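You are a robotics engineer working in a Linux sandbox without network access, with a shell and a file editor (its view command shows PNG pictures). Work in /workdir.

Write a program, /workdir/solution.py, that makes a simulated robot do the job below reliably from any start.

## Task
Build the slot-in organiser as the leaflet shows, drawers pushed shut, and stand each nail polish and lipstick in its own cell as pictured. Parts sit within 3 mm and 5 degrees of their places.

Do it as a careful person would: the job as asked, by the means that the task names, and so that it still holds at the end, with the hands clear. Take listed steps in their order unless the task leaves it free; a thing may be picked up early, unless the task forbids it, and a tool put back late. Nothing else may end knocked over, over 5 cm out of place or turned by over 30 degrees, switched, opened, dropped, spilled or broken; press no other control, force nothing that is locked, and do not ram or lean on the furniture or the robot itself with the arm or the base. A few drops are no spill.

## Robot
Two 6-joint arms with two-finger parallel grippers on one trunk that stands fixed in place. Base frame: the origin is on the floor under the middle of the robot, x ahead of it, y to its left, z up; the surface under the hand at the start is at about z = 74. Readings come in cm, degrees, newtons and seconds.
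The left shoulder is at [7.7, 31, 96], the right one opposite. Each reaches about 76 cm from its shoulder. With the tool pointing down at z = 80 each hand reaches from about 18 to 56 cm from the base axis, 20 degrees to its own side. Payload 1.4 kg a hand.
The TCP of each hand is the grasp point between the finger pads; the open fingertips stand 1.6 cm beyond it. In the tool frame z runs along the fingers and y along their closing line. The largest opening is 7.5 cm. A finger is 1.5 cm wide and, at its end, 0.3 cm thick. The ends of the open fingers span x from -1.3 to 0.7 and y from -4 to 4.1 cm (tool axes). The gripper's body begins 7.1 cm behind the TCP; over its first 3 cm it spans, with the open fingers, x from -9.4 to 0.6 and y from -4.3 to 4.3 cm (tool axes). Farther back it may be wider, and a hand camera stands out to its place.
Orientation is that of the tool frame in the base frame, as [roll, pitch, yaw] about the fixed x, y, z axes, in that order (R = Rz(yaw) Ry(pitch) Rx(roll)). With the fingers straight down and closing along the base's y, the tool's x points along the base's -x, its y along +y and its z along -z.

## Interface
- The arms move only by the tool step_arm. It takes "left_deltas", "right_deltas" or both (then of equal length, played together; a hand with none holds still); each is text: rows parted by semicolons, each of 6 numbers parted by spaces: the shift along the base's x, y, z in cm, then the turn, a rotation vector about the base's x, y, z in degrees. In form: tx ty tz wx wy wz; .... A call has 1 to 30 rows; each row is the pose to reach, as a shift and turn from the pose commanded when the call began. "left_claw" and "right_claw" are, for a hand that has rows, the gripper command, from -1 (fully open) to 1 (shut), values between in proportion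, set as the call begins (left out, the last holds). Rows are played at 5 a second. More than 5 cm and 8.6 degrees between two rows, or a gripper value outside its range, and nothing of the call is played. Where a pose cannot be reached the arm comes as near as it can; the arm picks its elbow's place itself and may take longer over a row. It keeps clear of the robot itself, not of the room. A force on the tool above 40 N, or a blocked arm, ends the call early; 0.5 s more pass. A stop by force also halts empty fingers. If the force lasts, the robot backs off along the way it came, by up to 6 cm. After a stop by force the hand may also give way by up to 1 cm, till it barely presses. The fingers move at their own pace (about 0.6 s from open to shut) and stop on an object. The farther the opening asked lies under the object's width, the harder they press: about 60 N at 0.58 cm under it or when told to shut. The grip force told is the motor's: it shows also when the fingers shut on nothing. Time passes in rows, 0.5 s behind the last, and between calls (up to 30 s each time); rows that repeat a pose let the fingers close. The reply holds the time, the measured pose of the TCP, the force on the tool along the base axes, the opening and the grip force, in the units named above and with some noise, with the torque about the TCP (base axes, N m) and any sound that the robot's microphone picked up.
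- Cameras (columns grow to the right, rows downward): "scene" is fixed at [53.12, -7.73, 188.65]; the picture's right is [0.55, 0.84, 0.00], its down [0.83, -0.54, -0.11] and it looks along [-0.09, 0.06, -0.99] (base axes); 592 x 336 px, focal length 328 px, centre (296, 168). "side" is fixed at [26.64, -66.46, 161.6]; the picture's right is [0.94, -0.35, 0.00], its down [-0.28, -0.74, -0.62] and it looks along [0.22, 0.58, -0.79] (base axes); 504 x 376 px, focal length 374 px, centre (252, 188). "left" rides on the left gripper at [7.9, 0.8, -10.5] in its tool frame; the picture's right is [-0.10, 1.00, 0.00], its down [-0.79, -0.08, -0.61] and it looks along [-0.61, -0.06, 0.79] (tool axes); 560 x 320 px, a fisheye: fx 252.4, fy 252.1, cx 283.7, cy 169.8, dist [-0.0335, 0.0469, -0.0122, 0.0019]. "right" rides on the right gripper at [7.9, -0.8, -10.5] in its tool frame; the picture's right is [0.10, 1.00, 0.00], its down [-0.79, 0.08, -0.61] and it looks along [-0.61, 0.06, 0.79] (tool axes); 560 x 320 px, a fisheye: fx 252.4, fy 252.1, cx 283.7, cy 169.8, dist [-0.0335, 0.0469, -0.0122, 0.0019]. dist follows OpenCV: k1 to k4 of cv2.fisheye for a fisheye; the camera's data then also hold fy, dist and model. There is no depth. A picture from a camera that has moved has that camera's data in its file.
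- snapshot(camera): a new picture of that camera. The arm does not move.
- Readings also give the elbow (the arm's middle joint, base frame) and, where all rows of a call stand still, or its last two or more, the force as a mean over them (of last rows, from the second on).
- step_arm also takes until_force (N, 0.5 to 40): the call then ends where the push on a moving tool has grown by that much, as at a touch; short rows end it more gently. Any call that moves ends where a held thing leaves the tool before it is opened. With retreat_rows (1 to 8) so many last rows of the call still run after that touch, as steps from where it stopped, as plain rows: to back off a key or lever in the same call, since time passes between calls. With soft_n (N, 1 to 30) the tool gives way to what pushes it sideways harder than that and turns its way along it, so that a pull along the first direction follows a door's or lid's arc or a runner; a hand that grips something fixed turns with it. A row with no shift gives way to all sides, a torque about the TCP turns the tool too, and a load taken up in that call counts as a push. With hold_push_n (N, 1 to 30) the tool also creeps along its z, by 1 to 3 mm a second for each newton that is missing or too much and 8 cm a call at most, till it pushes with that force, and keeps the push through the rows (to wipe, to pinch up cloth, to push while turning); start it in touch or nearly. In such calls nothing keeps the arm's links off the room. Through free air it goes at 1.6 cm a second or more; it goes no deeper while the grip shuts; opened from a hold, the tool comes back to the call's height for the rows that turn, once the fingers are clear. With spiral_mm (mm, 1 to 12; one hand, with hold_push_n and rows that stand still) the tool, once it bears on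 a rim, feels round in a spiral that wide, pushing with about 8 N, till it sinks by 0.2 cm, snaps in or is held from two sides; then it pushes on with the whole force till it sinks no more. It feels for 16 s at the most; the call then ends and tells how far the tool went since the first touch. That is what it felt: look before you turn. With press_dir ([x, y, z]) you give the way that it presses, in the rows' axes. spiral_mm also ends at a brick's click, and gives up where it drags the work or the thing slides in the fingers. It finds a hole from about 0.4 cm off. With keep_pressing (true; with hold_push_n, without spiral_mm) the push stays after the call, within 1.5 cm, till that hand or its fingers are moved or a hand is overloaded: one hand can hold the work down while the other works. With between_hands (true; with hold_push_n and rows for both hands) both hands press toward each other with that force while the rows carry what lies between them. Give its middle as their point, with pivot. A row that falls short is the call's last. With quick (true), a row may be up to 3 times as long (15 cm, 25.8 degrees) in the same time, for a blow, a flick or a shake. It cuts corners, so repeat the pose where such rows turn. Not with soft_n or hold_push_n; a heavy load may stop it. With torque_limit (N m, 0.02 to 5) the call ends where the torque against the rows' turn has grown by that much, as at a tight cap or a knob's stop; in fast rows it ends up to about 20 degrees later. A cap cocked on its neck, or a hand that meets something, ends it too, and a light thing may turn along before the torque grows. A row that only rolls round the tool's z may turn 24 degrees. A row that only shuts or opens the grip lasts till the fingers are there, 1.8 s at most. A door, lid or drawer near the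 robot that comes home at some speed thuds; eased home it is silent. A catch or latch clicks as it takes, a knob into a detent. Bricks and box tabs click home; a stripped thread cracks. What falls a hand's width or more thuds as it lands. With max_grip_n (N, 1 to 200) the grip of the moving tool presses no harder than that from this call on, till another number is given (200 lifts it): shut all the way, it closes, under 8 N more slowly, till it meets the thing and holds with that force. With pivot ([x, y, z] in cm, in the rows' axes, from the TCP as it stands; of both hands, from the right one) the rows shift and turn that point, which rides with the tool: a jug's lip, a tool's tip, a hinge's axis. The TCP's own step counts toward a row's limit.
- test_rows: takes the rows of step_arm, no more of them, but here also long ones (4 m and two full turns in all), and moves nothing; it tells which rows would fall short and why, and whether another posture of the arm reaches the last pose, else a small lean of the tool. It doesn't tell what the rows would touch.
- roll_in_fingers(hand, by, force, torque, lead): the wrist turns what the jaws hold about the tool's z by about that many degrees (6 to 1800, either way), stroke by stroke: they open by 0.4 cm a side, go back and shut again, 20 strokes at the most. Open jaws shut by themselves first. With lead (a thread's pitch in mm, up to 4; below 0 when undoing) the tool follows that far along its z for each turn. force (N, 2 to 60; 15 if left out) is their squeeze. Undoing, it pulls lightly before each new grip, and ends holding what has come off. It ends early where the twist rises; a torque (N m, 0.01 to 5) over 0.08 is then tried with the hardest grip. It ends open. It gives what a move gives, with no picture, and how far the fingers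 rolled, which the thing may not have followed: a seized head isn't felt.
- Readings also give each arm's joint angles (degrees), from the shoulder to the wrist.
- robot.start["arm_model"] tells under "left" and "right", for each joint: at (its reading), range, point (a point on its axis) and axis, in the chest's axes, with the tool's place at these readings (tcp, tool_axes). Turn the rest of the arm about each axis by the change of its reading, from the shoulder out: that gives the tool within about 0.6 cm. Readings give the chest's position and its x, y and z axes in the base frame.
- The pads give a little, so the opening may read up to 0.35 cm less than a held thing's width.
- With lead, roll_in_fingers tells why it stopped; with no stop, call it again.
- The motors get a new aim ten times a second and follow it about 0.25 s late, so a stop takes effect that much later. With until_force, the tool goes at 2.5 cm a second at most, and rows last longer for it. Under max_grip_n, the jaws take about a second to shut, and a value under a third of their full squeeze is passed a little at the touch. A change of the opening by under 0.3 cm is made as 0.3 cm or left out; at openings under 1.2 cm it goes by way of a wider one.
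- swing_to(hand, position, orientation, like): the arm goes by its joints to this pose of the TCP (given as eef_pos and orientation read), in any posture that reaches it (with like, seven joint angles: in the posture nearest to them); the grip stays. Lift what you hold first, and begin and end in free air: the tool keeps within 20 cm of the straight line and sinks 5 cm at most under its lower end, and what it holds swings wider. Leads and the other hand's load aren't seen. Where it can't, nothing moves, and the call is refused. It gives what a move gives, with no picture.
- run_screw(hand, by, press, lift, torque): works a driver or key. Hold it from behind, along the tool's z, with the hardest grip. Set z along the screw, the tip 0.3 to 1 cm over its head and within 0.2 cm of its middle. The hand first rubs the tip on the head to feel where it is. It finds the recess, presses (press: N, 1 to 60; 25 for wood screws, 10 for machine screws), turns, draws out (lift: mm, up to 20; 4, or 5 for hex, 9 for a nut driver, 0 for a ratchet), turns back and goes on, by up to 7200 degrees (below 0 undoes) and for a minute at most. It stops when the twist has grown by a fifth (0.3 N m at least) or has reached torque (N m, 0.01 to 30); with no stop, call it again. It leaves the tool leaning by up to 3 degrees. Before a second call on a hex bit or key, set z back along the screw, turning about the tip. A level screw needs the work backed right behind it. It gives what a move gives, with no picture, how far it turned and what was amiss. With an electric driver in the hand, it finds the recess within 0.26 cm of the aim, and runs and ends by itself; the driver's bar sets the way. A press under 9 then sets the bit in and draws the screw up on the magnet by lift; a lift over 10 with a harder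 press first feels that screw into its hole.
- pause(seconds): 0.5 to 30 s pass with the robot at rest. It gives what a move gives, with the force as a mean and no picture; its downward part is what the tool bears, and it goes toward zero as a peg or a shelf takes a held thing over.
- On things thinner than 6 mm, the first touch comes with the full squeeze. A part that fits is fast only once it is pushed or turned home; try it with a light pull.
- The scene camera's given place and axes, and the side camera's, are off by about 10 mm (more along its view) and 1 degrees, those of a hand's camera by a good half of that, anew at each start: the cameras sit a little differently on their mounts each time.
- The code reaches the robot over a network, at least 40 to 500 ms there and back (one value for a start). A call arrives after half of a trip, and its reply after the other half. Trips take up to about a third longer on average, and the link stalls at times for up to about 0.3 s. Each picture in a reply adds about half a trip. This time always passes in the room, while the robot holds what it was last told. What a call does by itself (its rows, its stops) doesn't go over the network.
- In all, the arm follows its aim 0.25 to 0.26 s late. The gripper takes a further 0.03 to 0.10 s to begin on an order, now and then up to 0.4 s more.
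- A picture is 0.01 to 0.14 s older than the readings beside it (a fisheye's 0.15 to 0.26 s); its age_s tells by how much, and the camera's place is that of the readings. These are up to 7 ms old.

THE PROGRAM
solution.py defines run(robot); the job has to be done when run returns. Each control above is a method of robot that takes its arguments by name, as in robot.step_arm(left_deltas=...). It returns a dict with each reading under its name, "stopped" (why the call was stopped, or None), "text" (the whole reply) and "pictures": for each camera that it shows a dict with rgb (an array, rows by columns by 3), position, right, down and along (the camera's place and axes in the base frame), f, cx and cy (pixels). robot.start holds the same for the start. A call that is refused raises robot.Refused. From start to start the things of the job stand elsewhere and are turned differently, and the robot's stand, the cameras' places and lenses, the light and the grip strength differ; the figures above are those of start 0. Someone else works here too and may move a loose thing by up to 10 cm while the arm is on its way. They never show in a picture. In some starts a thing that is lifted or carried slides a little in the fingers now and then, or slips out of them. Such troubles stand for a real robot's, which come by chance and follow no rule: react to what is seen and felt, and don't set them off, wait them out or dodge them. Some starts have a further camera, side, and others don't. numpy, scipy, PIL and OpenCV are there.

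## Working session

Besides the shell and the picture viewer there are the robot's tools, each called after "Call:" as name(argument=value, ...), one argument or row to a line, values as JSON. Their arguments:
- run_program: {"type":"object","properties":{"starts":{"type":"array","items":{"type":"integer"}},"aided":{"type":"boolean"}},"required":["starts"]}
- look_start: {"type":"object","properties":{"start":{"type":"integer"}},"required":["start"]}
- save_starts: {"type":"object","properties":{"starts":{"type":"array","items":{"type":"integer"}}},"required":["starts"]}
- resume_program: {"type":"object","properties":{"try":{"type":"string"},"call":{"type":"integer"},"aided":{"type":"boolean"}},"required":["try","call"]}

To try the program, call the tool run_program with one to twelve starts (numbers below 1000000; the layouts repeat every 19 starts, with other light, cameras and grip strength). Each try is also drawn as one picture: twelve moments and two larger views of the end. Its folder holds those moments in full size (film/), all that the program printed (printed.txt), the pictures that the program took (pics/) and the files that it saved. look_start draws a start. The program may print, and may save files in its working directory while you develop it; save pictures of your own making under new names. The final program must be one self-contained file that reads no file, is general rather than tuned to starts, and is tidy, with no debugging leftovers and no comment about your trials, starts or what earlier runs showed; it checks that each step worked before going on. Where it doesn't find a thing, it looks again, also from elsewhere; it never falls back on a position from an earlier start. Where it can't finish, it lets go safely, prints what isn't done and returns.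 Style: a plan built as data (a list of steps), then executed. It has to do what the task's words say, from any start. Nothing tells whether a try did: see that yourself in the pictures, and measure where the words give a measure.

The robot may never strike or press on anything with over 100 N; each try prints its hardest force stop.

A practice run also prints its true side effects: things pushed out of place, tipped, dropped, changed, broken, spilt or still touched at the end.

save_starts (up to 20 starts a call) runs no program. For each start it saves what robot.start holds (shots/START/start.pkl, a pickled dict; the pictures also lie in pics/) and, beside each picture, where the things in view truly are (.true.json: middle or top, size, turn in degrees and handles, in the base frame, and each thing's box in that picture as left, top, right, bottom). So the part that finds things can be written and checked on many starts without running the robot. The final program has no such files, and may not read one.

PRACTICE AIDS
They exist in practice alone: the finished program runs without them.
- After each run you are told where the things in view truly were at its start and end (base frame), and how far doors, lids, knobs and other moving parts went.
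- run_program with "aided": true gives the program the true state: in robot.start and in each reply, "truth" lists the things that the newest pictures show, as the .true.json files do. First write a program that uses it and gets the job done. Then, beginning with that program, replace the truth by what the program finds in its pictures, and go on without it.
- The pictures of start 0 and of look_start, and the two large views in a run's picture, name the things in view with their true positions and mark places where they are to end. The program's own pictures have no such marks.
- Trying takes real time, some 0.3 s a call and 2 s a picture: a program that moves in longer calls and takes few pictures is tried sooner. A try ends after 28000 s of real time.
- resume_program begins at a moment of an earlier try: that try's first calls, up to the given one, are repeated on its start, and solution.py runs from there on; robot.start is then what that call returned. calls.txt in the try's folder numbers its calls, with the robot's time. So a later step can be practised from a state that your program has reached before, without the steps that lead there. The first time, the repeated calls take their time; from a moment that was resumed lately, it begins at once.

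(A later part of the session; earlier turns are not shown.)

View /workdir/v/a.png

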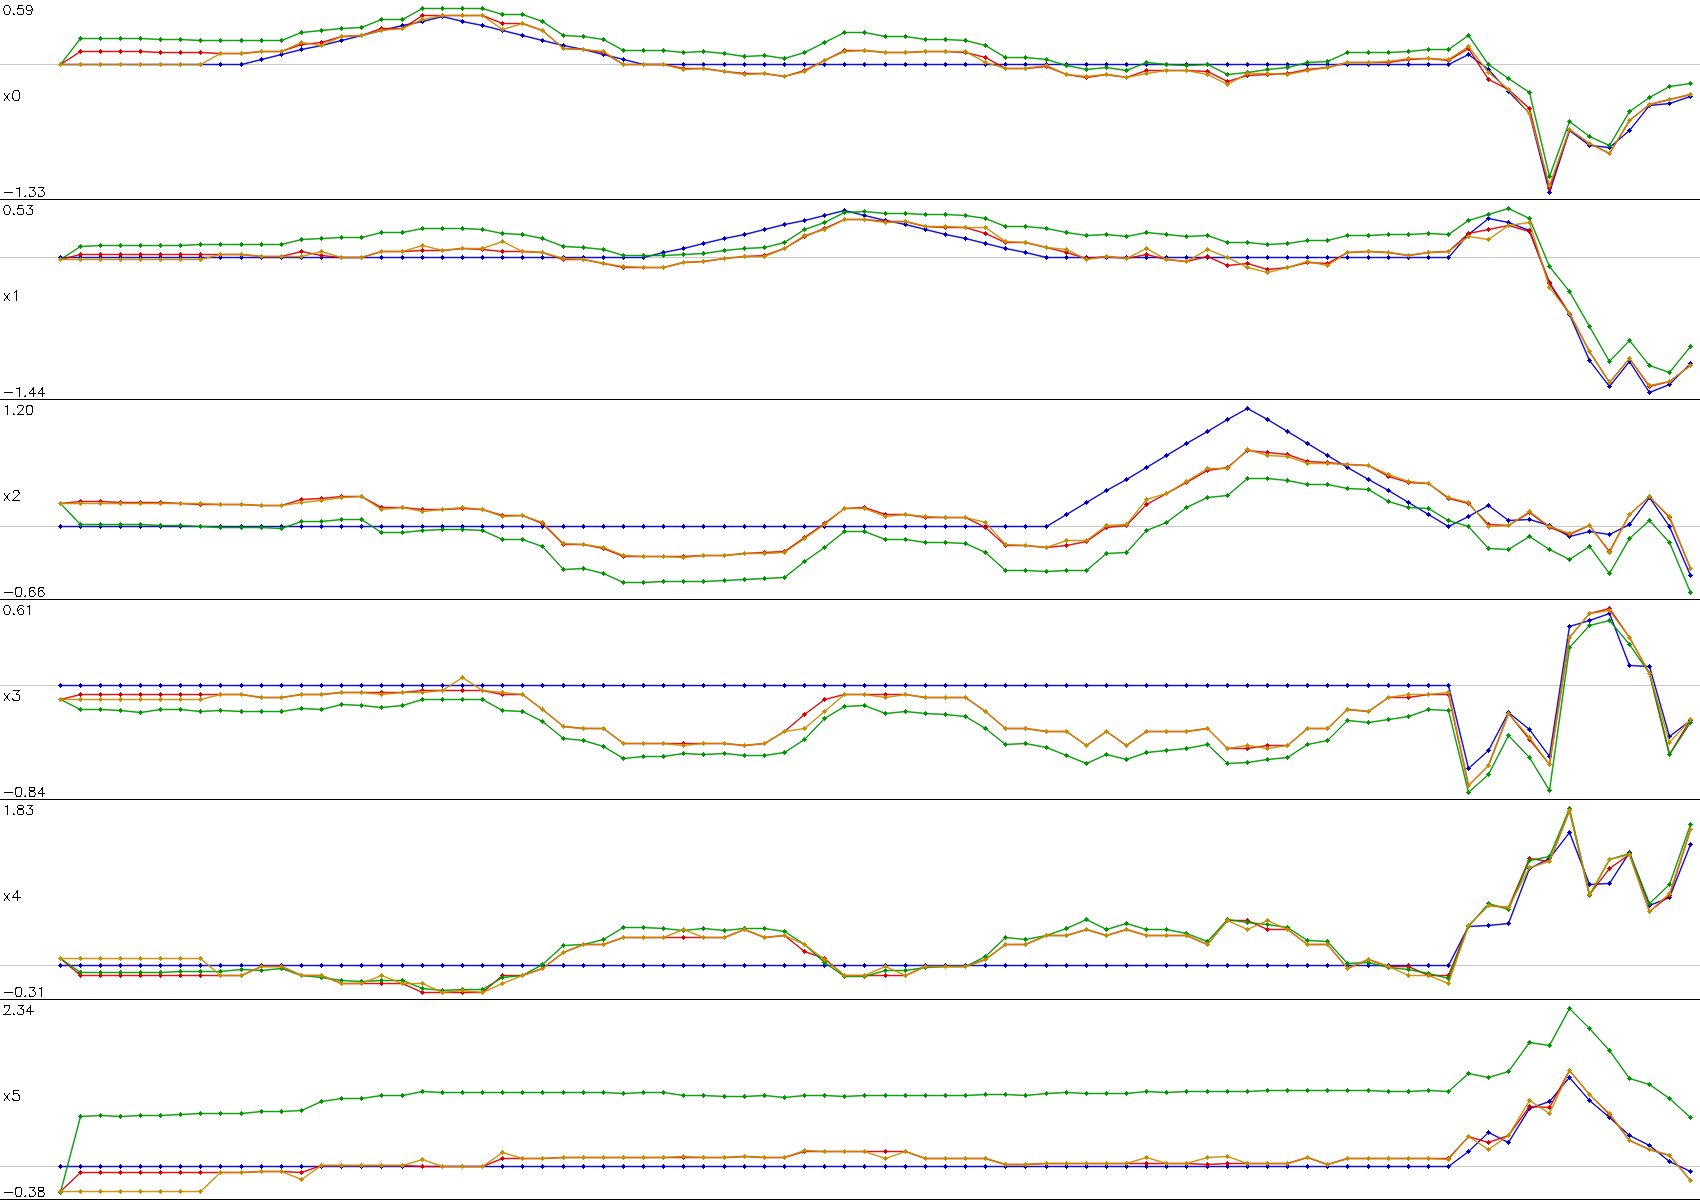

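```bash
cd /workdir; ls -la . src tools runs; wc -l src/* tools/*; cat src/10_geom.py src/20_cam.py
```

```text
.:
total 44
drwxr-xr-x  9 agent agent 4096 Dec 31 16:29 .
drwxr-xr-x 22 root  root  4096 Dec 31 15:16 ..
drwxr-xr-x  2 agent agent 4096 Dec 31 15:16 pics
drwxr-xr-x  7 agent agent 4096 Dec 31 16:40 runs
drwxr-xr-x 21 agent agent 4096 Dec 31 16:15 shots
-rw-r--r--  1 agent agent 4573 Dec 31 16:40 solution.py
drwxr-xr-x  2 agent agent 4096 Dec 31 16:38 src
drwxr-xr-x  3 agent agent 4096 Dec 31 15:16 start0
drwxr-xr-x  2 agent agent 4096 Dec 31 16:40 tools
drwxr-xr-x  2 agent agent 4096 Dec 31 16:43 v

runs:
total 28
drwxr-xr-x 7 agent agent 4096 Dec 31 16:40 .
drwxr-xr-x 9 agent agent 4096 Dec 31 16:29 ..
drwxr-xr-x 3 agent agent 4096 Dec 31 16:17 002_start1
drwxr-xr-x 4 agent agent 4096 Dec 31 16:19 003_start0
drwxr-xr-x 4 agent agent 4096 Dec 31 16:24 004_start0
drwxr-xr-x 4 agent agent 4096 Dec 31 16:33 005_start0
drwxr-xr-x 4 agent agent 4096 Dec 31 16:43 006_start0

src:
total 40
drwxr-xr-x 2 agent agent  4096 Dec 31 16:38 .
drwxr-xr-x 9 agent agent  4096 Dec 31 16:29 ..
-rw-r--r-- 1 agent agent  2534 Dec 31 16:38 10_geom.py
-rw-r--r-- 1 agent agent  2732 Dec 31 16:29 20_cam.py
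-rw-r--r-- 1 agent agent  5942 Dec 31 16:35 30_shapes.py
-rw-r--r-- 1 agent agent  1457 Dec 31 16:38 35_gripper.py
-rw-r--r-- 1 agent agent 11492 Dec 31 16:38 40_fit.py

tools:
total 80
drwxr-xr-x 2 agent agent 4096 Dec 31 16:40 .
drwxr-xr-x 9 agent agent 4096 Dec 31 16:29 ..
-rw-r--r-- 1 agent agent  858 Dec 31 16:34 an1.py
-rw-r--r-- 1 agent agent 1065 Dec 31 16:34 an2.py
-rw-r--r-- 1 agent agent 1442 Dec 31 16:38 core.py
-rw-r--r-- 1 agent agent  608 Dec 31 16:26 crop.py
-rw-r--r-- 1 agent agent  750 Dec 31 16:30 devlog.py
-rw-r--r-- 1 agent agent 2803 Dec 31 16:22 explib.py
-rw-r--r-- 1 agent agent  186 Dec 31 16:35 fing.py
-rw-r--r-- 1 agent agent  380 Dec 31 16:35 g.py
-rw-r--r-- 1 agent agent 1533 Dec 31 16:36 g2.py
-rw-r--r-- 1 agent agent  971 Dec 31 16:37 g3.py
-rw-r--r-- 1 agent agent 1189 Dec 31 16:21 k0.py
-rw-r--r-- 1 agent agent  716 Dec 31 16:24 mont.py
-rw-r--r-- 1 agent agent 1728 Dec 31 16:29 pnp.py
-rw-r--r-- 1 agent agent 1794 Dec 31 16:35 rl.py
-rw-r--r-- 1 agent agent 1253 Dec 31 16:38 t1.py
-rw-r--r-- 1 agent agent 1007 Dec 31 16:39 t2.py
-rw-r--r-- 1 agent agent 1190 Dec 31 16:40 t3.py
-rw-r--r-- 1 agent agent 1174 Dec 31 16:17 tab.py
  110 src/10_geom.py
   57 src/20_cam.py
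  116 src/30_shapes.py
   33 src/35_gripper.py
  229 src/40_fit.py
   14 tools/an1.py
   17 tools/an2.py
   23 tools/core.py
   10 tools/crop.py
   21 tools/devlog.py
   54 tools/explib.py
    6 tools/fing.py
    9 tools/g.py
   22 tools/g2.py
   15 tools/g3.py
   26 tools/k0.py
   15 tools/mont.py
   25 tools/pnp.py
   36 tools/rl.py
   22 tools/t1.py
   17 tools/t2.py
   21 tools/t3.py
   23 tools/tab.py
  921 total
import itertools
import math

import cv2
import numpy as np
from scipy import ndimage
from scipy.spatial import ConvexHull, cKDTree
from scipy.spatial.transform import Rotation

# ----------------------------------------------------------------------------------------------
# Poses: 4 x 4 matrices, in centimetres and degrees
# ----------------------------------------------------------------------------------------------

RAD = math.pi / 180
UP = np.array([0.0, 0.0, 1.0])


def unit(v):
    v = np.asarray(v, float)
    return v / (np.linalg.norm(v, axis=-1, keepdims=True) + 1e-12)


def rot(vector):
    """The rotation matrix of a rotation vector in degrees."""
    v = np.asarray(vector, float) * RAD
    angle = math.sqrt(v @ v)
    if angle < 1e-12:
        return np.eye(3)
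    x, y, z = v / angle
    k = np.array([[0, -z, y], [z, 0, -x], [-y, x, 0]])
    return np.eye(3) + math.sin(angle) * k + (1 - math.cos(angle)) * k @ k


def rotvec(R):
    return Rotation.from_matrix(R).as_rotvec(degrees=True)


def pose(p=(0, 0, 0), R=None):
    T = np.eye(4)
    T[:3, 3] = p
    if R is not None:
        T[:3, :3] = R
    return T


def shift(x=0.0, y=0.0, z=0.0):
    return pose((x, y, z))


def turn(x=0.0, y=0.0, z=0.0):
    return pose(R=rot((x, y, z)))


def flat(x, y, z, yaw):
    return pose((x, y, z), rot((0, 0, yaw)))


def inv(T):
    return pose(-T[:3, :3].T @ T[:3, 3], T[:3, :3].T)


def apply(T, points):
    return np.asarray(points, float) @ T[:3, :3].T + T[:3, 3]


def step(six):
    return pose(six[:3], rot(six[3:]))


def offset(A, B):
    """Shift and turn that lead from A to B, in the axes of A."""
    D = inv(A) @ B
    return np.r_[D[:3, 3], rotvec(D[:3, :3])]


def blend(A, B, share):
    R = rot(share * rotvec(B[:3, :3] @ A[:3, :3].T)) @ A[:3, :3]
    return pose(A[:3, 3] + share * (B[:3, 3] - A[:3, 3]), R)


def apart(A, B):
    """Distance and angle between two poses."""
    d = offset(A, B)
    return np.linalg.norm(d[:3]), np.linalg.norm(d[3:])


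def yaw_of(T):
    return math.degrees(math.atan2(T[1, 0], T[0, 0]))


def tilt_of(T):
    return math.degrees(math.acos(min(1.0, max(-1.0, T[2, 2]))))


def wrap(angle):
    return (angle + 180.0) % 360.0 - 180.0


def skew(v):
    return np.array([[0, -v[2], v[1]], [v[2], 0, -v[0]], [-v[1], v[0], 0]])


def adjoint(T):
    """Carries a small step (cm, degrees) in the axes of T over to the outer axes."""
    A = np.zeros((6, 6))
    A[:3, :3] = A[3:, 3:] = T[:3, :3]
    A[:3, 3:] = skew(T[:3, 3]) @ T[:3, :3] * RAD
    return A


# ----------------------------------------------------------------------------------------------
# Pictures
# ----------------------------------------------------------------------------------------------


class Picture:
    """One picture with its lens and the camera's place as the robot gives it."""

    def __init__(self, data):
        axes = np.column_stack([data["right"], data["down"], data["along"]])
        self.T = pose(data["position"], Rotation.from_matrix(axes).as_matrix())
        self.f = np.array([data["f"], data.get("fy", data["f"])], float)
        self.centre = np.array([data["cx"], data["cy"]], float) - 0.5
        self.fisheye = data.get("model") == "fisheye"
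        self.dist = np.array(data["dist"], float) if data.get("dist") is not None else None
        self.rgb = np.asarray(data["rgb"])[:, :, :3].astype(np.float32)
        self.size = np.array(self.rgb.shape[1::-1])

    def _bent(self, angle):
        a, k = angle * angle, self.dist
        return angle * (1 + a * (k[0] + a * (k[1] + a * (k[2] + a * k[3]))))

    def project(self, P):
        """Pixels of points given in the camera's axes."""
        if self.fisheye:
            r = np.hypot(P[..., 0], P[..., 1]) + 1e-9
            scale = self._bent(np.minimum(np.arctan2(r, P[..., 2]), 1.6)) / r
        else:
            scale = 1 / np.maximum(P[..., 2], 1e-3)
        return P[..., :2] * scale[..., None] * self.f + self.centre

    def rays(self, pixels):
        """Unit directions of pixels, in the camera's axes."""
        m = (np.asarray(pixels, float) - self.centre) / self.f
        if not self.fisheye:
            return unit(np.concatenate([m, np.ones(m.shape[:-1] + (1,))], -1))
        r = np.linalg.norm(m, axis=-1, keepdims=True) + 1e-9
        angles = np.linspace(0, 1.6, 400)
        angle = np.interp(r, self._bent(angles), angles)
        return np.concatenate([m / r * np.sin(angle), np.cos(angle)], -1)

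    def inside(self, pixels, border=3):
        ok = ((pixels > border) & (pixels < self.size - 1 - border)).all(-1)
        if self.fisheye:
            ok &= np.linalg.norm(pixels - self.centre, axis=-1) < 0.485 * self.size[0] - border
        return ok

    def colours(self, pixels, image=None):
        """The picture's values at pixels of any array shape."""
        image = self.rgb if image is None else image
        spots = np.asarray(pixels, np.float32).reshape(-1, 2)
        count = len(spots)
        spots = np.pad(spots, ((0, 1024 - count % 1024), (0, 0))).reshape(-1, 1024, 2)
        values = cv2.remap(image, spots, None, cv2.INTER_LINEAR, borderMode=cv2.BORDER_REPLICATE)
        return values.reshape((-1,) + image.shape[2:])[:count].reshape(np.shape(pixels)[:-1] + image.shape[2:])
```

```bash
cd /workdir; cat src/30_shapes.py src/35_gripper.py src/40_fit.py
```

```text
# ----------------------------------------------------------------------------------------------
# Shapes of the parts. Each part's origin is the middle of its underside; x runs along it.
# ----------------------------------------------------------------------------------------------


def box(x0, x1, y0, y1, z0, z1):
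    return np.array([[min(x0, x1), min(y0, y1), min(z0, z1)], [max(x0, x1), max(y0, y1), max(z0, z1)]], float)


def slab(length, width, z0, z1, x=0.0, y=0.0):
    return box(x - length / 2, x + length / 2, y - width / 2, y + width / 2, z0, z1)


def corners(b):
    return np.array(list(itertools.product(*b.T)))


class Solid:
    """Boxes with boxes cut out of them; knows its outer edges as short pieces, and what it hides."""

    def __init__(self, material, boxes, cuts=(), rounded=0.0, plain=(), spacing=0.25):
        self.material = material
        every = np.array(list(boxes) + list(cuts))
        grid = [np.unique(every[:, :, a].round(4)) for a in range(3)]
        middles = np.stack(np.meshgrid(*[(g[1:] + g[:-1]) / 2 for g in grid], indexing="ij"), -1)
        full = np.zeros(middles.shape[:3], bool)
        for index, b in enumerate(every):
            full[((middles > b[0]) & (middles < b[1])).all(-1)] = index < len(boxes)
        self.boxes = np.array(list(self._merged(grid, full)) + list(plain))
        self.hull = np.array([self.boxes[:, 0].min(0), self.boxes[:, 1].max(0)])
        pieces = np.concatenate(list(self._edges(grid, np.pad(full, 1), spacing)))
        for b in boxes if rounded else ():
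            off = np.abs(np.abs(pieces[:, :2] - b[:, :2].mean(0)) - (b[1, :2] - b[0, :2]) / 2)
            level = (pieces[:, 2] > b[0, 2] - 1e-3) & (pieces[:, 2] < b[1, 2] + 1e-3)
            pieces = pieces[~((off < rounded).all(1) & level)]
        self.pieces = pieces

    @staticmethod
    def _merged(grid, full):
        left = full.copy()
        while left.any():
            low = np.argwhere(left)[0]
            high = low + 1
            for a in range(3):
                while high[a] < full.shape[a]:
                    wider = high + (np.arange(3) == a)
                    if not full[tuple(map(slice, low, wider))].all():
                        break
                    high = wider
            left[tuple(map(slice, low, high))] = False
            yield [[grid[a][low[a]] for a in range(3)], [grid[a][high[a]] for a in range(3)]]

    @staticmethod
    def _edges(grid, full, spacing):
        axes = np.eye(3)
        for a, b, c in ((0, 1, 2), (1, 2, 0), (2, 0, 1)):
            cells = full.transpose(a, b, c)
            for j, k, db, dc in itertools.product(range(len(grid[b])), range(len(grid[c])), (0, 1), (0, 1)):
                round_line = cells[1:-1, j:j + 2, k:k + 2]
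                runs, _ = ndimage.label((round_line.sum((1, 2)) == 1) & round_line[:, db, dc])
                for (run,) in ndimage.find_objects(runs):
                    start, end = grid[a][run.start], grid[a][run.stop]
                    count = max(1, round((end - start - 0.2) / spacing))
                    along = start + 0.1 + (np.arange(count) + 0.5) / count * (end - start - 0.2)
                    points = along[:, None] * axes[a] + grid[b][j] * axes[b] + grid[c][k] * axes[c]
                    rest = np.r_[axes[a], (1 - 2 * db) * axes[b], (1 - 2 * dc) * axes[c]]
                    yield np.c_[points, np.tile(rest, (count, 1))]

    def outline(self, eye):
        """Edge pieces facing the eye: points, directions, outward directions, ways into the brighter face,
        and whether another face of the part lies on the other side."""
        p, t, n1, n2 = np.split(self.pieces, 4, axis=1)
        sight = unit(eye - p)
        c1, c2 = (n1 * sight).sum(1), (n2 * sight).sum(1)
        first = np.where((c1 > 0) & (c2 > 0), n1[:, 2] + 0.1 * c1 > n2[:, 2] + 0.1 * c2, c1 > c2)
        inward = -np.where(first[:, None], n2, n1)
        crease = (c1 > 0) & (c2 > 0)
        keep = (np.maximum(c1, c2) > 0) & ~(crease & (np.abs(t[:, 2]) > 0.5) & (np.minimum(c1, c2) < 0.15))
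        return p[keep], t[keep], (n1 + n2)[keep], inward[keep], crease[keep]

    def hides(self, eye, points):
        """Which points lie behind the part as seen from the eye (all in the part's axes)."""
        way = points - eye
        way = 1 / np.where(np.abs(way) < 1e-9, 1e-9, way)
        hidden = self._hit(self.hull[None], eye, way)
        if hidden.any():
            hidden[hidden] = self._hit(self.boxes, eye, way[hidden])
        return hidden

    @staticmethod
    def _hit(boxes, eye, reciprocal):
        a = (boxes[None, :, 0] - eye) * reciprocal[:, None]
        b = (boxes[None, :, 1] - eye) * reciprocal[:, None]
        enter, leave = np.minimum(a, b).max(-1), np.maximum(a, b).min(-1)
        return ((enter < leave) & (enter < 1) & (leave > 0)).any(1)


BASE_TOP, GROOVE_FLOOR, GROOVE_X, GROOVE_Y, SIDE_Y, SLOT = 1.6, 0.8, 8.9, 3.7, 0.1, 0.66
DECK_FLOOR, DECK_TOP, CELL_X, NOTCH = 1.0, 3.4, 4.4, 0.46


def grooves(z0, z1):
    return [slab(20.26, SLOT, z0, z1, y=GROOVE_Y)] + [slab(SLOT, 9.86, z0, z1, s * GROOVE_X, SIDE_Y) for s in (-1, 1)]


BASE = Solid("wood", [slab(21.4, 11.6, 0, BASE_TOP)], grooves(GROOVE_FLOOR, BASE_TOP), 0.5,
             plain=[box(-0.2, 0.2, -4.6, 3.2, BASE_TOP, 2.0)])
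DECK = Solid("wood", [slab(21.4, 11.6, 0, DECK_FLOOR), slab(18.8, 9.4, DECK_FLOOR, DECK_TOP)],
             [slab(17.2, 7.8, DECK_FLOOR, DECK_TOP), slab(17.8, NOTCH, DECK_FLOOR, DECK_TOP)]
             + [slab(NOTCH, 8.4, DECK_FLOOR, DECK_TOP, i * CELL_X) for i in (-1, 0, 1)], 0.5)
BACK = Solid("white", [slab(20.2, 0.6, 0, 6)], [slab(SLOT, 0.6, 3, 6, s * GROOVE_X) for s in (-1, 1)])
SIDE = Solid("white", [slab(9.8, 0.6, 0, 6)], [slab(SLOT, 0.6, 0, 3, GROOVE_Y - SIDE_Y)])
LONG = Solid("white", [slab(17.7, 0.4, 0, 3)], [slab(NOTCH, 0.4, 1.5, 3, i * CELL_X) for i in (-1, 0, 1)])
SHORT = Solid("white", [slab(8.3, 0.4, 0, 3)], [slab(NOTCH, 0.4, 0, 1.5)])


class Convex:
    """A convex lump that hides what lies behind it."""

    def __init__(self, points, margin=0.0):
        planes = np.unique(ConvexHull(points).equations.round(5), axis=0)
        self.normals, self.limits = planes[:, :3], margin - planes[:, 3]

    def hides(self, eye, points):
        slope, room = (points - eye) @ self.normals.T, self.limits - self.normals @ eye
        share = room / np.where(np.abs(slope) < 1e-9, 1e-9, slope)
        enter = np.where(slope < 0, share, -np.inf).max(1)
        leave = np.where(slope >= 0, share, np.inf).min(1)
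        return (enter < leave) & (enter < 1) & (leave > 0)


# A finger in the tool's axes, y measured from its inner face: (x from, x to, thickness, z) from the tip back.
FINGER = [(-0.6, 0.6, 0.28, 1.55), (-1.4, 0.6, 0.75, -1.2), (-3.2, 0.6, 2.5, -5.3), (-3.8, 0.6, 2.5, -7.1)]


class Gripper:
    """A gripper at one opening, as far as it hides things."""

    def __init__(self, opening, margin=0.15):
        self.lumps = []
        for side in (-1, 1):
            rings = [[(x, side * (opening / 2 + y), z) for x in (x0, x1) for y in (0, thick)] for x0, x1, thick, z in FINGER]
            self.lumps += [Convex(rings[0] + rings[1], margin), Convex(sum(rings[1:], []), margin)]
        self.lumps.append(Convex(corners(box(-9.4, 0.6, -4.6, 4.6, -16, -6.2)), margin))

    def hides(self, eye, points):
        return np.any([lump.hides(eye, points) for lump in self.lumps], 0)


# ----------------------------------------------------------------------------------------------
# Fitting shapes to the edges in pictures
# ----------------------------------------------------------------------------------------------


def ramp(value, low, high):
    return np.clip((value - low) / (high - low), 0, 1)


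def likeness(material, rgb):
    """How much each colour looks like the material, from 0 to 1."""
    r, g, b = rgb[..., 0], rgb[..., 1], rgb[..., 2]
    top, low = rgb.max(-1) + 1, rgb.min(-1) + 1
    if material == "wood":
        return ramp((r - b) / top, 0.17, 0.3) * ramp((g - b) / (np.abs(r - b) + 1), 0.25, 0.38) * ramp(r, 40, 70)
    if material == "white":
        return ramp(low / top, 0.66, 0.8) * ramp(top, 65, 105) * ramp(r / (g + 1), 0.93, 0.97)
    if material == "pink":
        return ramp((r - g) / top, 0.06, 0.14) * ramp((g - b) / (np.abs(r - b) + 1), 0.45, 0.3) * ramp(r, 60, 90)
    if material == "dark":
        return ramp(top, 125, 85) * ramp(top - low, 45, 25)
    hue = np.degrees(np.arctan2(math.sqrt(3) * (g - b), 2 * r - g - b))
    return ramp(1 - low / top, 0.2, 0.35) * ramp(np.abs(wrap(hue - material)), 26, 14) * ramp(top, 25, 45)


# The colour mix that is higher on a part than beside it.
CONTRAST = {"wood": (1, 0.15, -1), "pink": (1, -0.6, 0), "dark": (-0.4, -0.4, -0.4)}


class Node:
    """A pose that a fit may change."""

    def __init__(self, T):
        self.T = np.array(T, float)


class Body:
    """A shape or a picture that rides on a node."""

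    def __init__(self, what, node, at=None):
        self.what, self.node, self.at = what, node, np.eye(4) if at is None else at

    @property
    def T(self):
        return self.node.T @ self.at


class Edges:
    """The visible edge pieces of one body in one view, and how well the picture fits beside each."""

    FINE = 0.5

    def __init__(self, view, body, screens):
        self.view, self.body = view, body
        picture, to_camera = view.what, inv(view.T) @ body.T
        p, t, out, inward, crease = body.what.outline(inv(to_camera)[:3, 3])
        P = apply(to_camera, p)
        pixels = picture.project(P)
        keep = picture.inside(pixels, 5) & (P[:, 2] > 1)
        world = apply(body.T, p + 0.02 * out)
        for screen in screens:
            if keep.any():
                back = inv(screen.T)
                keep[keep] = ~screen.what.hides(apply(back, view.T[:3, 3]), apply(back, world[keep]))
        p, t, inward, crease, P, pixels = (a[keep] for a in (p, t, inward, crease, P, pixels))
        slope = np.stack([(picture.project(P + d) - pixels) / 1e-3 for d in 1e-3 * np.eye(3)], -1)
        run = np.einsum("nij,nj->ni", slope, t @ to_camera[:3, :3].T)
        normal = unit(run[:, ::-1] * (1, -1))
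        normal *= np.where(np.einsum("ni,nij,nj->n", normal, slope, inward @ to_camera[:3, :3].T) > 0, -1, 1)[:, None]
        weight = np.minimum(1, np.linalg.norm(run, axis=1) / 16) * self._clear(p, t, pixels, normal)
        keep = np.diff(np.floor(np.cumsum(np.minimum(1, 2 * weight))), prepend=0) > 0
        self.p, self.crease, self.pixels, self.normal = p[keep], crease[keep], pixels[keep], normal[keep]
        self.weight = np.maximum(weight[keep], 0.5)
        self.slope = np.einsum("ni,nij->nj", self.normal, slope[keep])

    @staticmethod
    def _clear(p, t, pixels, normal):
        """Low for pieces that another edge runs close beside."""
        clear = np.ones(len(p))
        if len(p) > 1:
            i, j = cKDTree(pixels).query_pairs(5.0, output_type="ndarray").T
            gap = np.abs(((pixels[j] - pixels[i]) * normal[i]).sum(1))
            other = np.linalg.norm(np.cross(p[j] - p[i], t[i]), axis=1) > 0.15
            beside = other & (np.abs((normal[i] * normal[j]).sum(1)) > 0.9)
            for k in (i, j):
                np.minimum.at(clear, k[beside], 0.15 + 0.85 * ramp(gap[beside], 2.0, 3.5))
        return clear

    def search(self, radius):
        """Scores every place along each piece's normal."""
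        picture, material = self.view.what, self.body.what.material
        self.places = np.arange(-radius - 3, radius + 3.01, self.FINE)
        line = self.pixels[:, None] + self.places[:, None] * self.normal[:, None]
        side = 1.3 * self.normal[:, None, ::-1] * (1, -1)
        colours = sum(picture.colours(line + k * side) for k in (-1, 0, 1)) / 3
        change = ndimage.gaussian_filter1d(colours, 0.6 / self.FINE, axis=1, order=1, mode="nearest") / self.FINE
        self.strength = np.linalg.norm(change, axis=-1) / math.sqrt(3)
        own = np.roll(likeness(material, colours), round(2 / self.FINE), axis=1)
        falls = -change.mean(-1) / (self.strength + 1)
        if material in CONTRAST:
            outer = -(change @ CONTRAST[material]) / (self.strength + 1)
            falls = np.where(self.crease[:, None], falls, outer + 0.2)
        else:
            falls = np.where(self.crease[:, None], falls, 1)
        gate = (0.1 + 0.9 * own) * (0.05 + 0.95 * ramp(falls, 0.0, 0.3)) * picture.inside(line)
        crest = self.strength / (ndimage.maximum_filter1d(self.strength, round(3 / self.FINE) + 1, axis=1) + 1e-6)
        self.score = gate * crest**4 * self.strength**2 / (self.strength**2 + 20)

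    def nearest(self, width):
        """For each piece the best edge near it: its distance in pixels and its score."""
        s = self.strength
        peak = (s[:, 1:-1] >= s[:, :-2]) & (s[:, 1:-1] > s[:, 2:])
        nearness = 1 / (1 + (self.places[1:-1] / width) ** 2)
        k = np.argmax(peak * self.score[:, 1:-1] * nearness, axis=1) + 1
        rows = np.arange(len(k))
        a, b, c = s[rows, k - 1], s[rows, k], s[rows, k + 1]
        between = np.clip(0.5 * (a - c) / np.minimum(a - 2 * b + c, -1e-6), -1, 1)
        return self.places[k] + between * self.FINE, self.score[rows, k] * peak[rows, k - 1]

    def jacobian(self, slots):
        """How far each piece moves along its normal for steps of the free nodes."""
        J = np.zeros((len(self.p), 6 * len(slots)))
        world, pull = apply(self.body.T, self.p), self.slope @ self.view.T[:3, :3].T
        for node, sign in ((self.body.node, 1), (self.view.node, -1)):
            if node in slots:
                local, along = apply(inv(node.T), world), pull @ node.T[:3, :3]
                J[:, slots[node]] += sign * np.c_[along, np.cross(local, along) * RAD]
        return J


class Fit:
    """Finds the poses of free nodes from the edges of bodies in views and from ties between nodes."""

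    def __init__(self):
        self.slots, self.ties, self.sights, self.edges = {}, [], [], []
        self.random = np.random.default_rng(0)

    def tie(self, node, to, at, spread, pivot=None):
        """Frees a node: it lies near `at` on the node `to` (None for the room), by `spread` in the axes of `pivot`."""
        self.slots.setdefault(node, slice(6 * len(self.slots), 6 * len(self.slots) + 6))
        self.ties.append((node, to, at, np.asarray(spread, float), np.eye(4) if pivot is None else pivot))

    def see(self, view, bodies, screens=()):
        self.sights += [(view, body, list(bodies) + list(screens)) for body in bodies]

    def _prior(self):
        A, r = np.zeros((6 * len(self.ties), 6 * len(self.slots))), np.zeros(6 * len(self.ties))
        for index, (node, to, at, spread, pivot) in enumerate(self.ties):
            rows, home = slice(6 * index, 6 * index + 6), (at if to is None else to.T @ at) @ pivot
            r[rows] = -offset(home, node.T @ pivot) / spread
            A[rows, self.slots[node]] = adjoint(inv(pivot)) / spread[:, None]
            if to in self.slots:
                A[rows, self.slots[to]] -= adjoint(inv(home) @ to.T) / spread[:, None]
        return A.T @ A, A.T @ r

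    def _move(self, x):
        for node, slot in self.slots.items():
            node.T = node.T @ step(x[slot])

    def _look(self, radius):
        self.edges = [e for e in (Edges(*sight) for sight in self.sights) if len(e.p)]
        for e in self.edges:
            e.search(radius)
        return bool(self.edges)

    def sweep(self, radius=24, tries=1200):
        """Tries many poses within the ties and moves to the one that lays most pieces on edges."""
        if not self._look(radius):
            return self
        H, g = self._prior()
        J = np.vstack([e.jacobian(self.slots) for e in self.edges])
        score = np.vstack([e.score * e.weight[:, None] for e in self.edges])
        some = np.linspace(0, len(J) - 1, min(len(J), 220)).astype(int)
        J, score = J[some], score[some] * 100 / len(some)
        root, home = np.linalg.cholesky(np.linalg.inv(H)), np.linalg.solve(H, g)
        reach, axes = np.linalg.svd(J @ root, full_matrices=False)[1:]
        root = root @ axes[reach > 0.3 * math.sqrt(len(J))].T
        if not root.shape[1]:
            return self
        moves, rest = J @ root / Edges.FINE, J @ home / Edges.FINE + (score.shape[1] - 1) / 2
        rows = np.arange(len(J))
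        crowd = self.random.normal(size=(2 * tries, root.shape[1]))
        crowd[0] = np.linalg.lstsq(J @ root, -J @ home, rcond=None)[0]
        shape = np.linalg.cholesky(np.linalg.inv(moves.T @ moves * Edges.FINE**2 / len(J) + np.eye(root.shape[1]) * 4))
        for blur in (4.0, 3.0, 2.2, 1.6, 1.2, 0.9, 0.7):
            bell = np.exp(-0.5 * (np.arange(-24, 25) * Edges.FINE / blur) ** 2)
            wide = ndimage.grey_dilation(np.log(score + 1e-3), structure=np.log(bell + 1e-9)[None], mode="nearest")
            wide = np.exp(wide)
            wide[:, [0, -1]] = 0
            at = np.clip(np.rint(crowd @ moves.T + rest).astype(int), 0, wide.shape[1] - 1)
            merit = wide[rows, at].sum(1) - 0.4 * (crowd**2).sum(1)
            best = crowd[np.argsort(-merit)[:tries // 30]]
            jitter = self.random.normal(size=(tries, root.shape[1])) @ shape.T
            crowd = np.vstack([best, np.repeat(best, 30, 0) + jitter * blur * self.random.uniform(0.1, 0.7, (tries, 1))])
        self._move(home + root @ best[0])
        return self

    def refine(self, widths=(2.0, 1.2, 0.8, 0.6)):
        """Draws the pieces onto the edges next to them."""
        for width in widths:
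            H, g = self._prior()
            self.covariance = np.linalg.inv(H)
            if not self._look(max(3, round(2.5 * width))):
                break
            J = np.vstack([e.jacobian(self.slots) for e in self.edges])
            d, score = np.hstack([e.nearest(width) for e in self.edges])
            weight, x = score * np.concatenate([e.weight for e in self.edges]), np.zeros(len(g))
            for _ in range(6):
                w = weight / (1 + ((d - J @ x) / width) ** 2) ** 2
                self.covariance = np.linalg.inv(H + J.T @ (J * w[:, None]))
                x = self.covariance @ (g + J.T @ (w * d))
            self._move(x)
        return self

    def support(self, body=None, view=None):
        """The share of a body's visible pieces that lie on an edge, and their number."""
        hits = count = 0.0
        for e in self.edges:
            if body in (None, e.body) and view in (None, e.view):
                d, score = e.nearest(0.8)
                hits += (e.weight * ramp(score, 0.1, 0.4) * ramp(np.abs(d), 1.4, 0.7)).sum()
                count += e.weight.sum()
        return hits / max(count, 1e-6), count

    def doubt(self, node):
        """The spread that is left in a node's pose, in its own axes."""
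        return np.sqrt(np.diag(self.covariance)[self.slots[node]])
```

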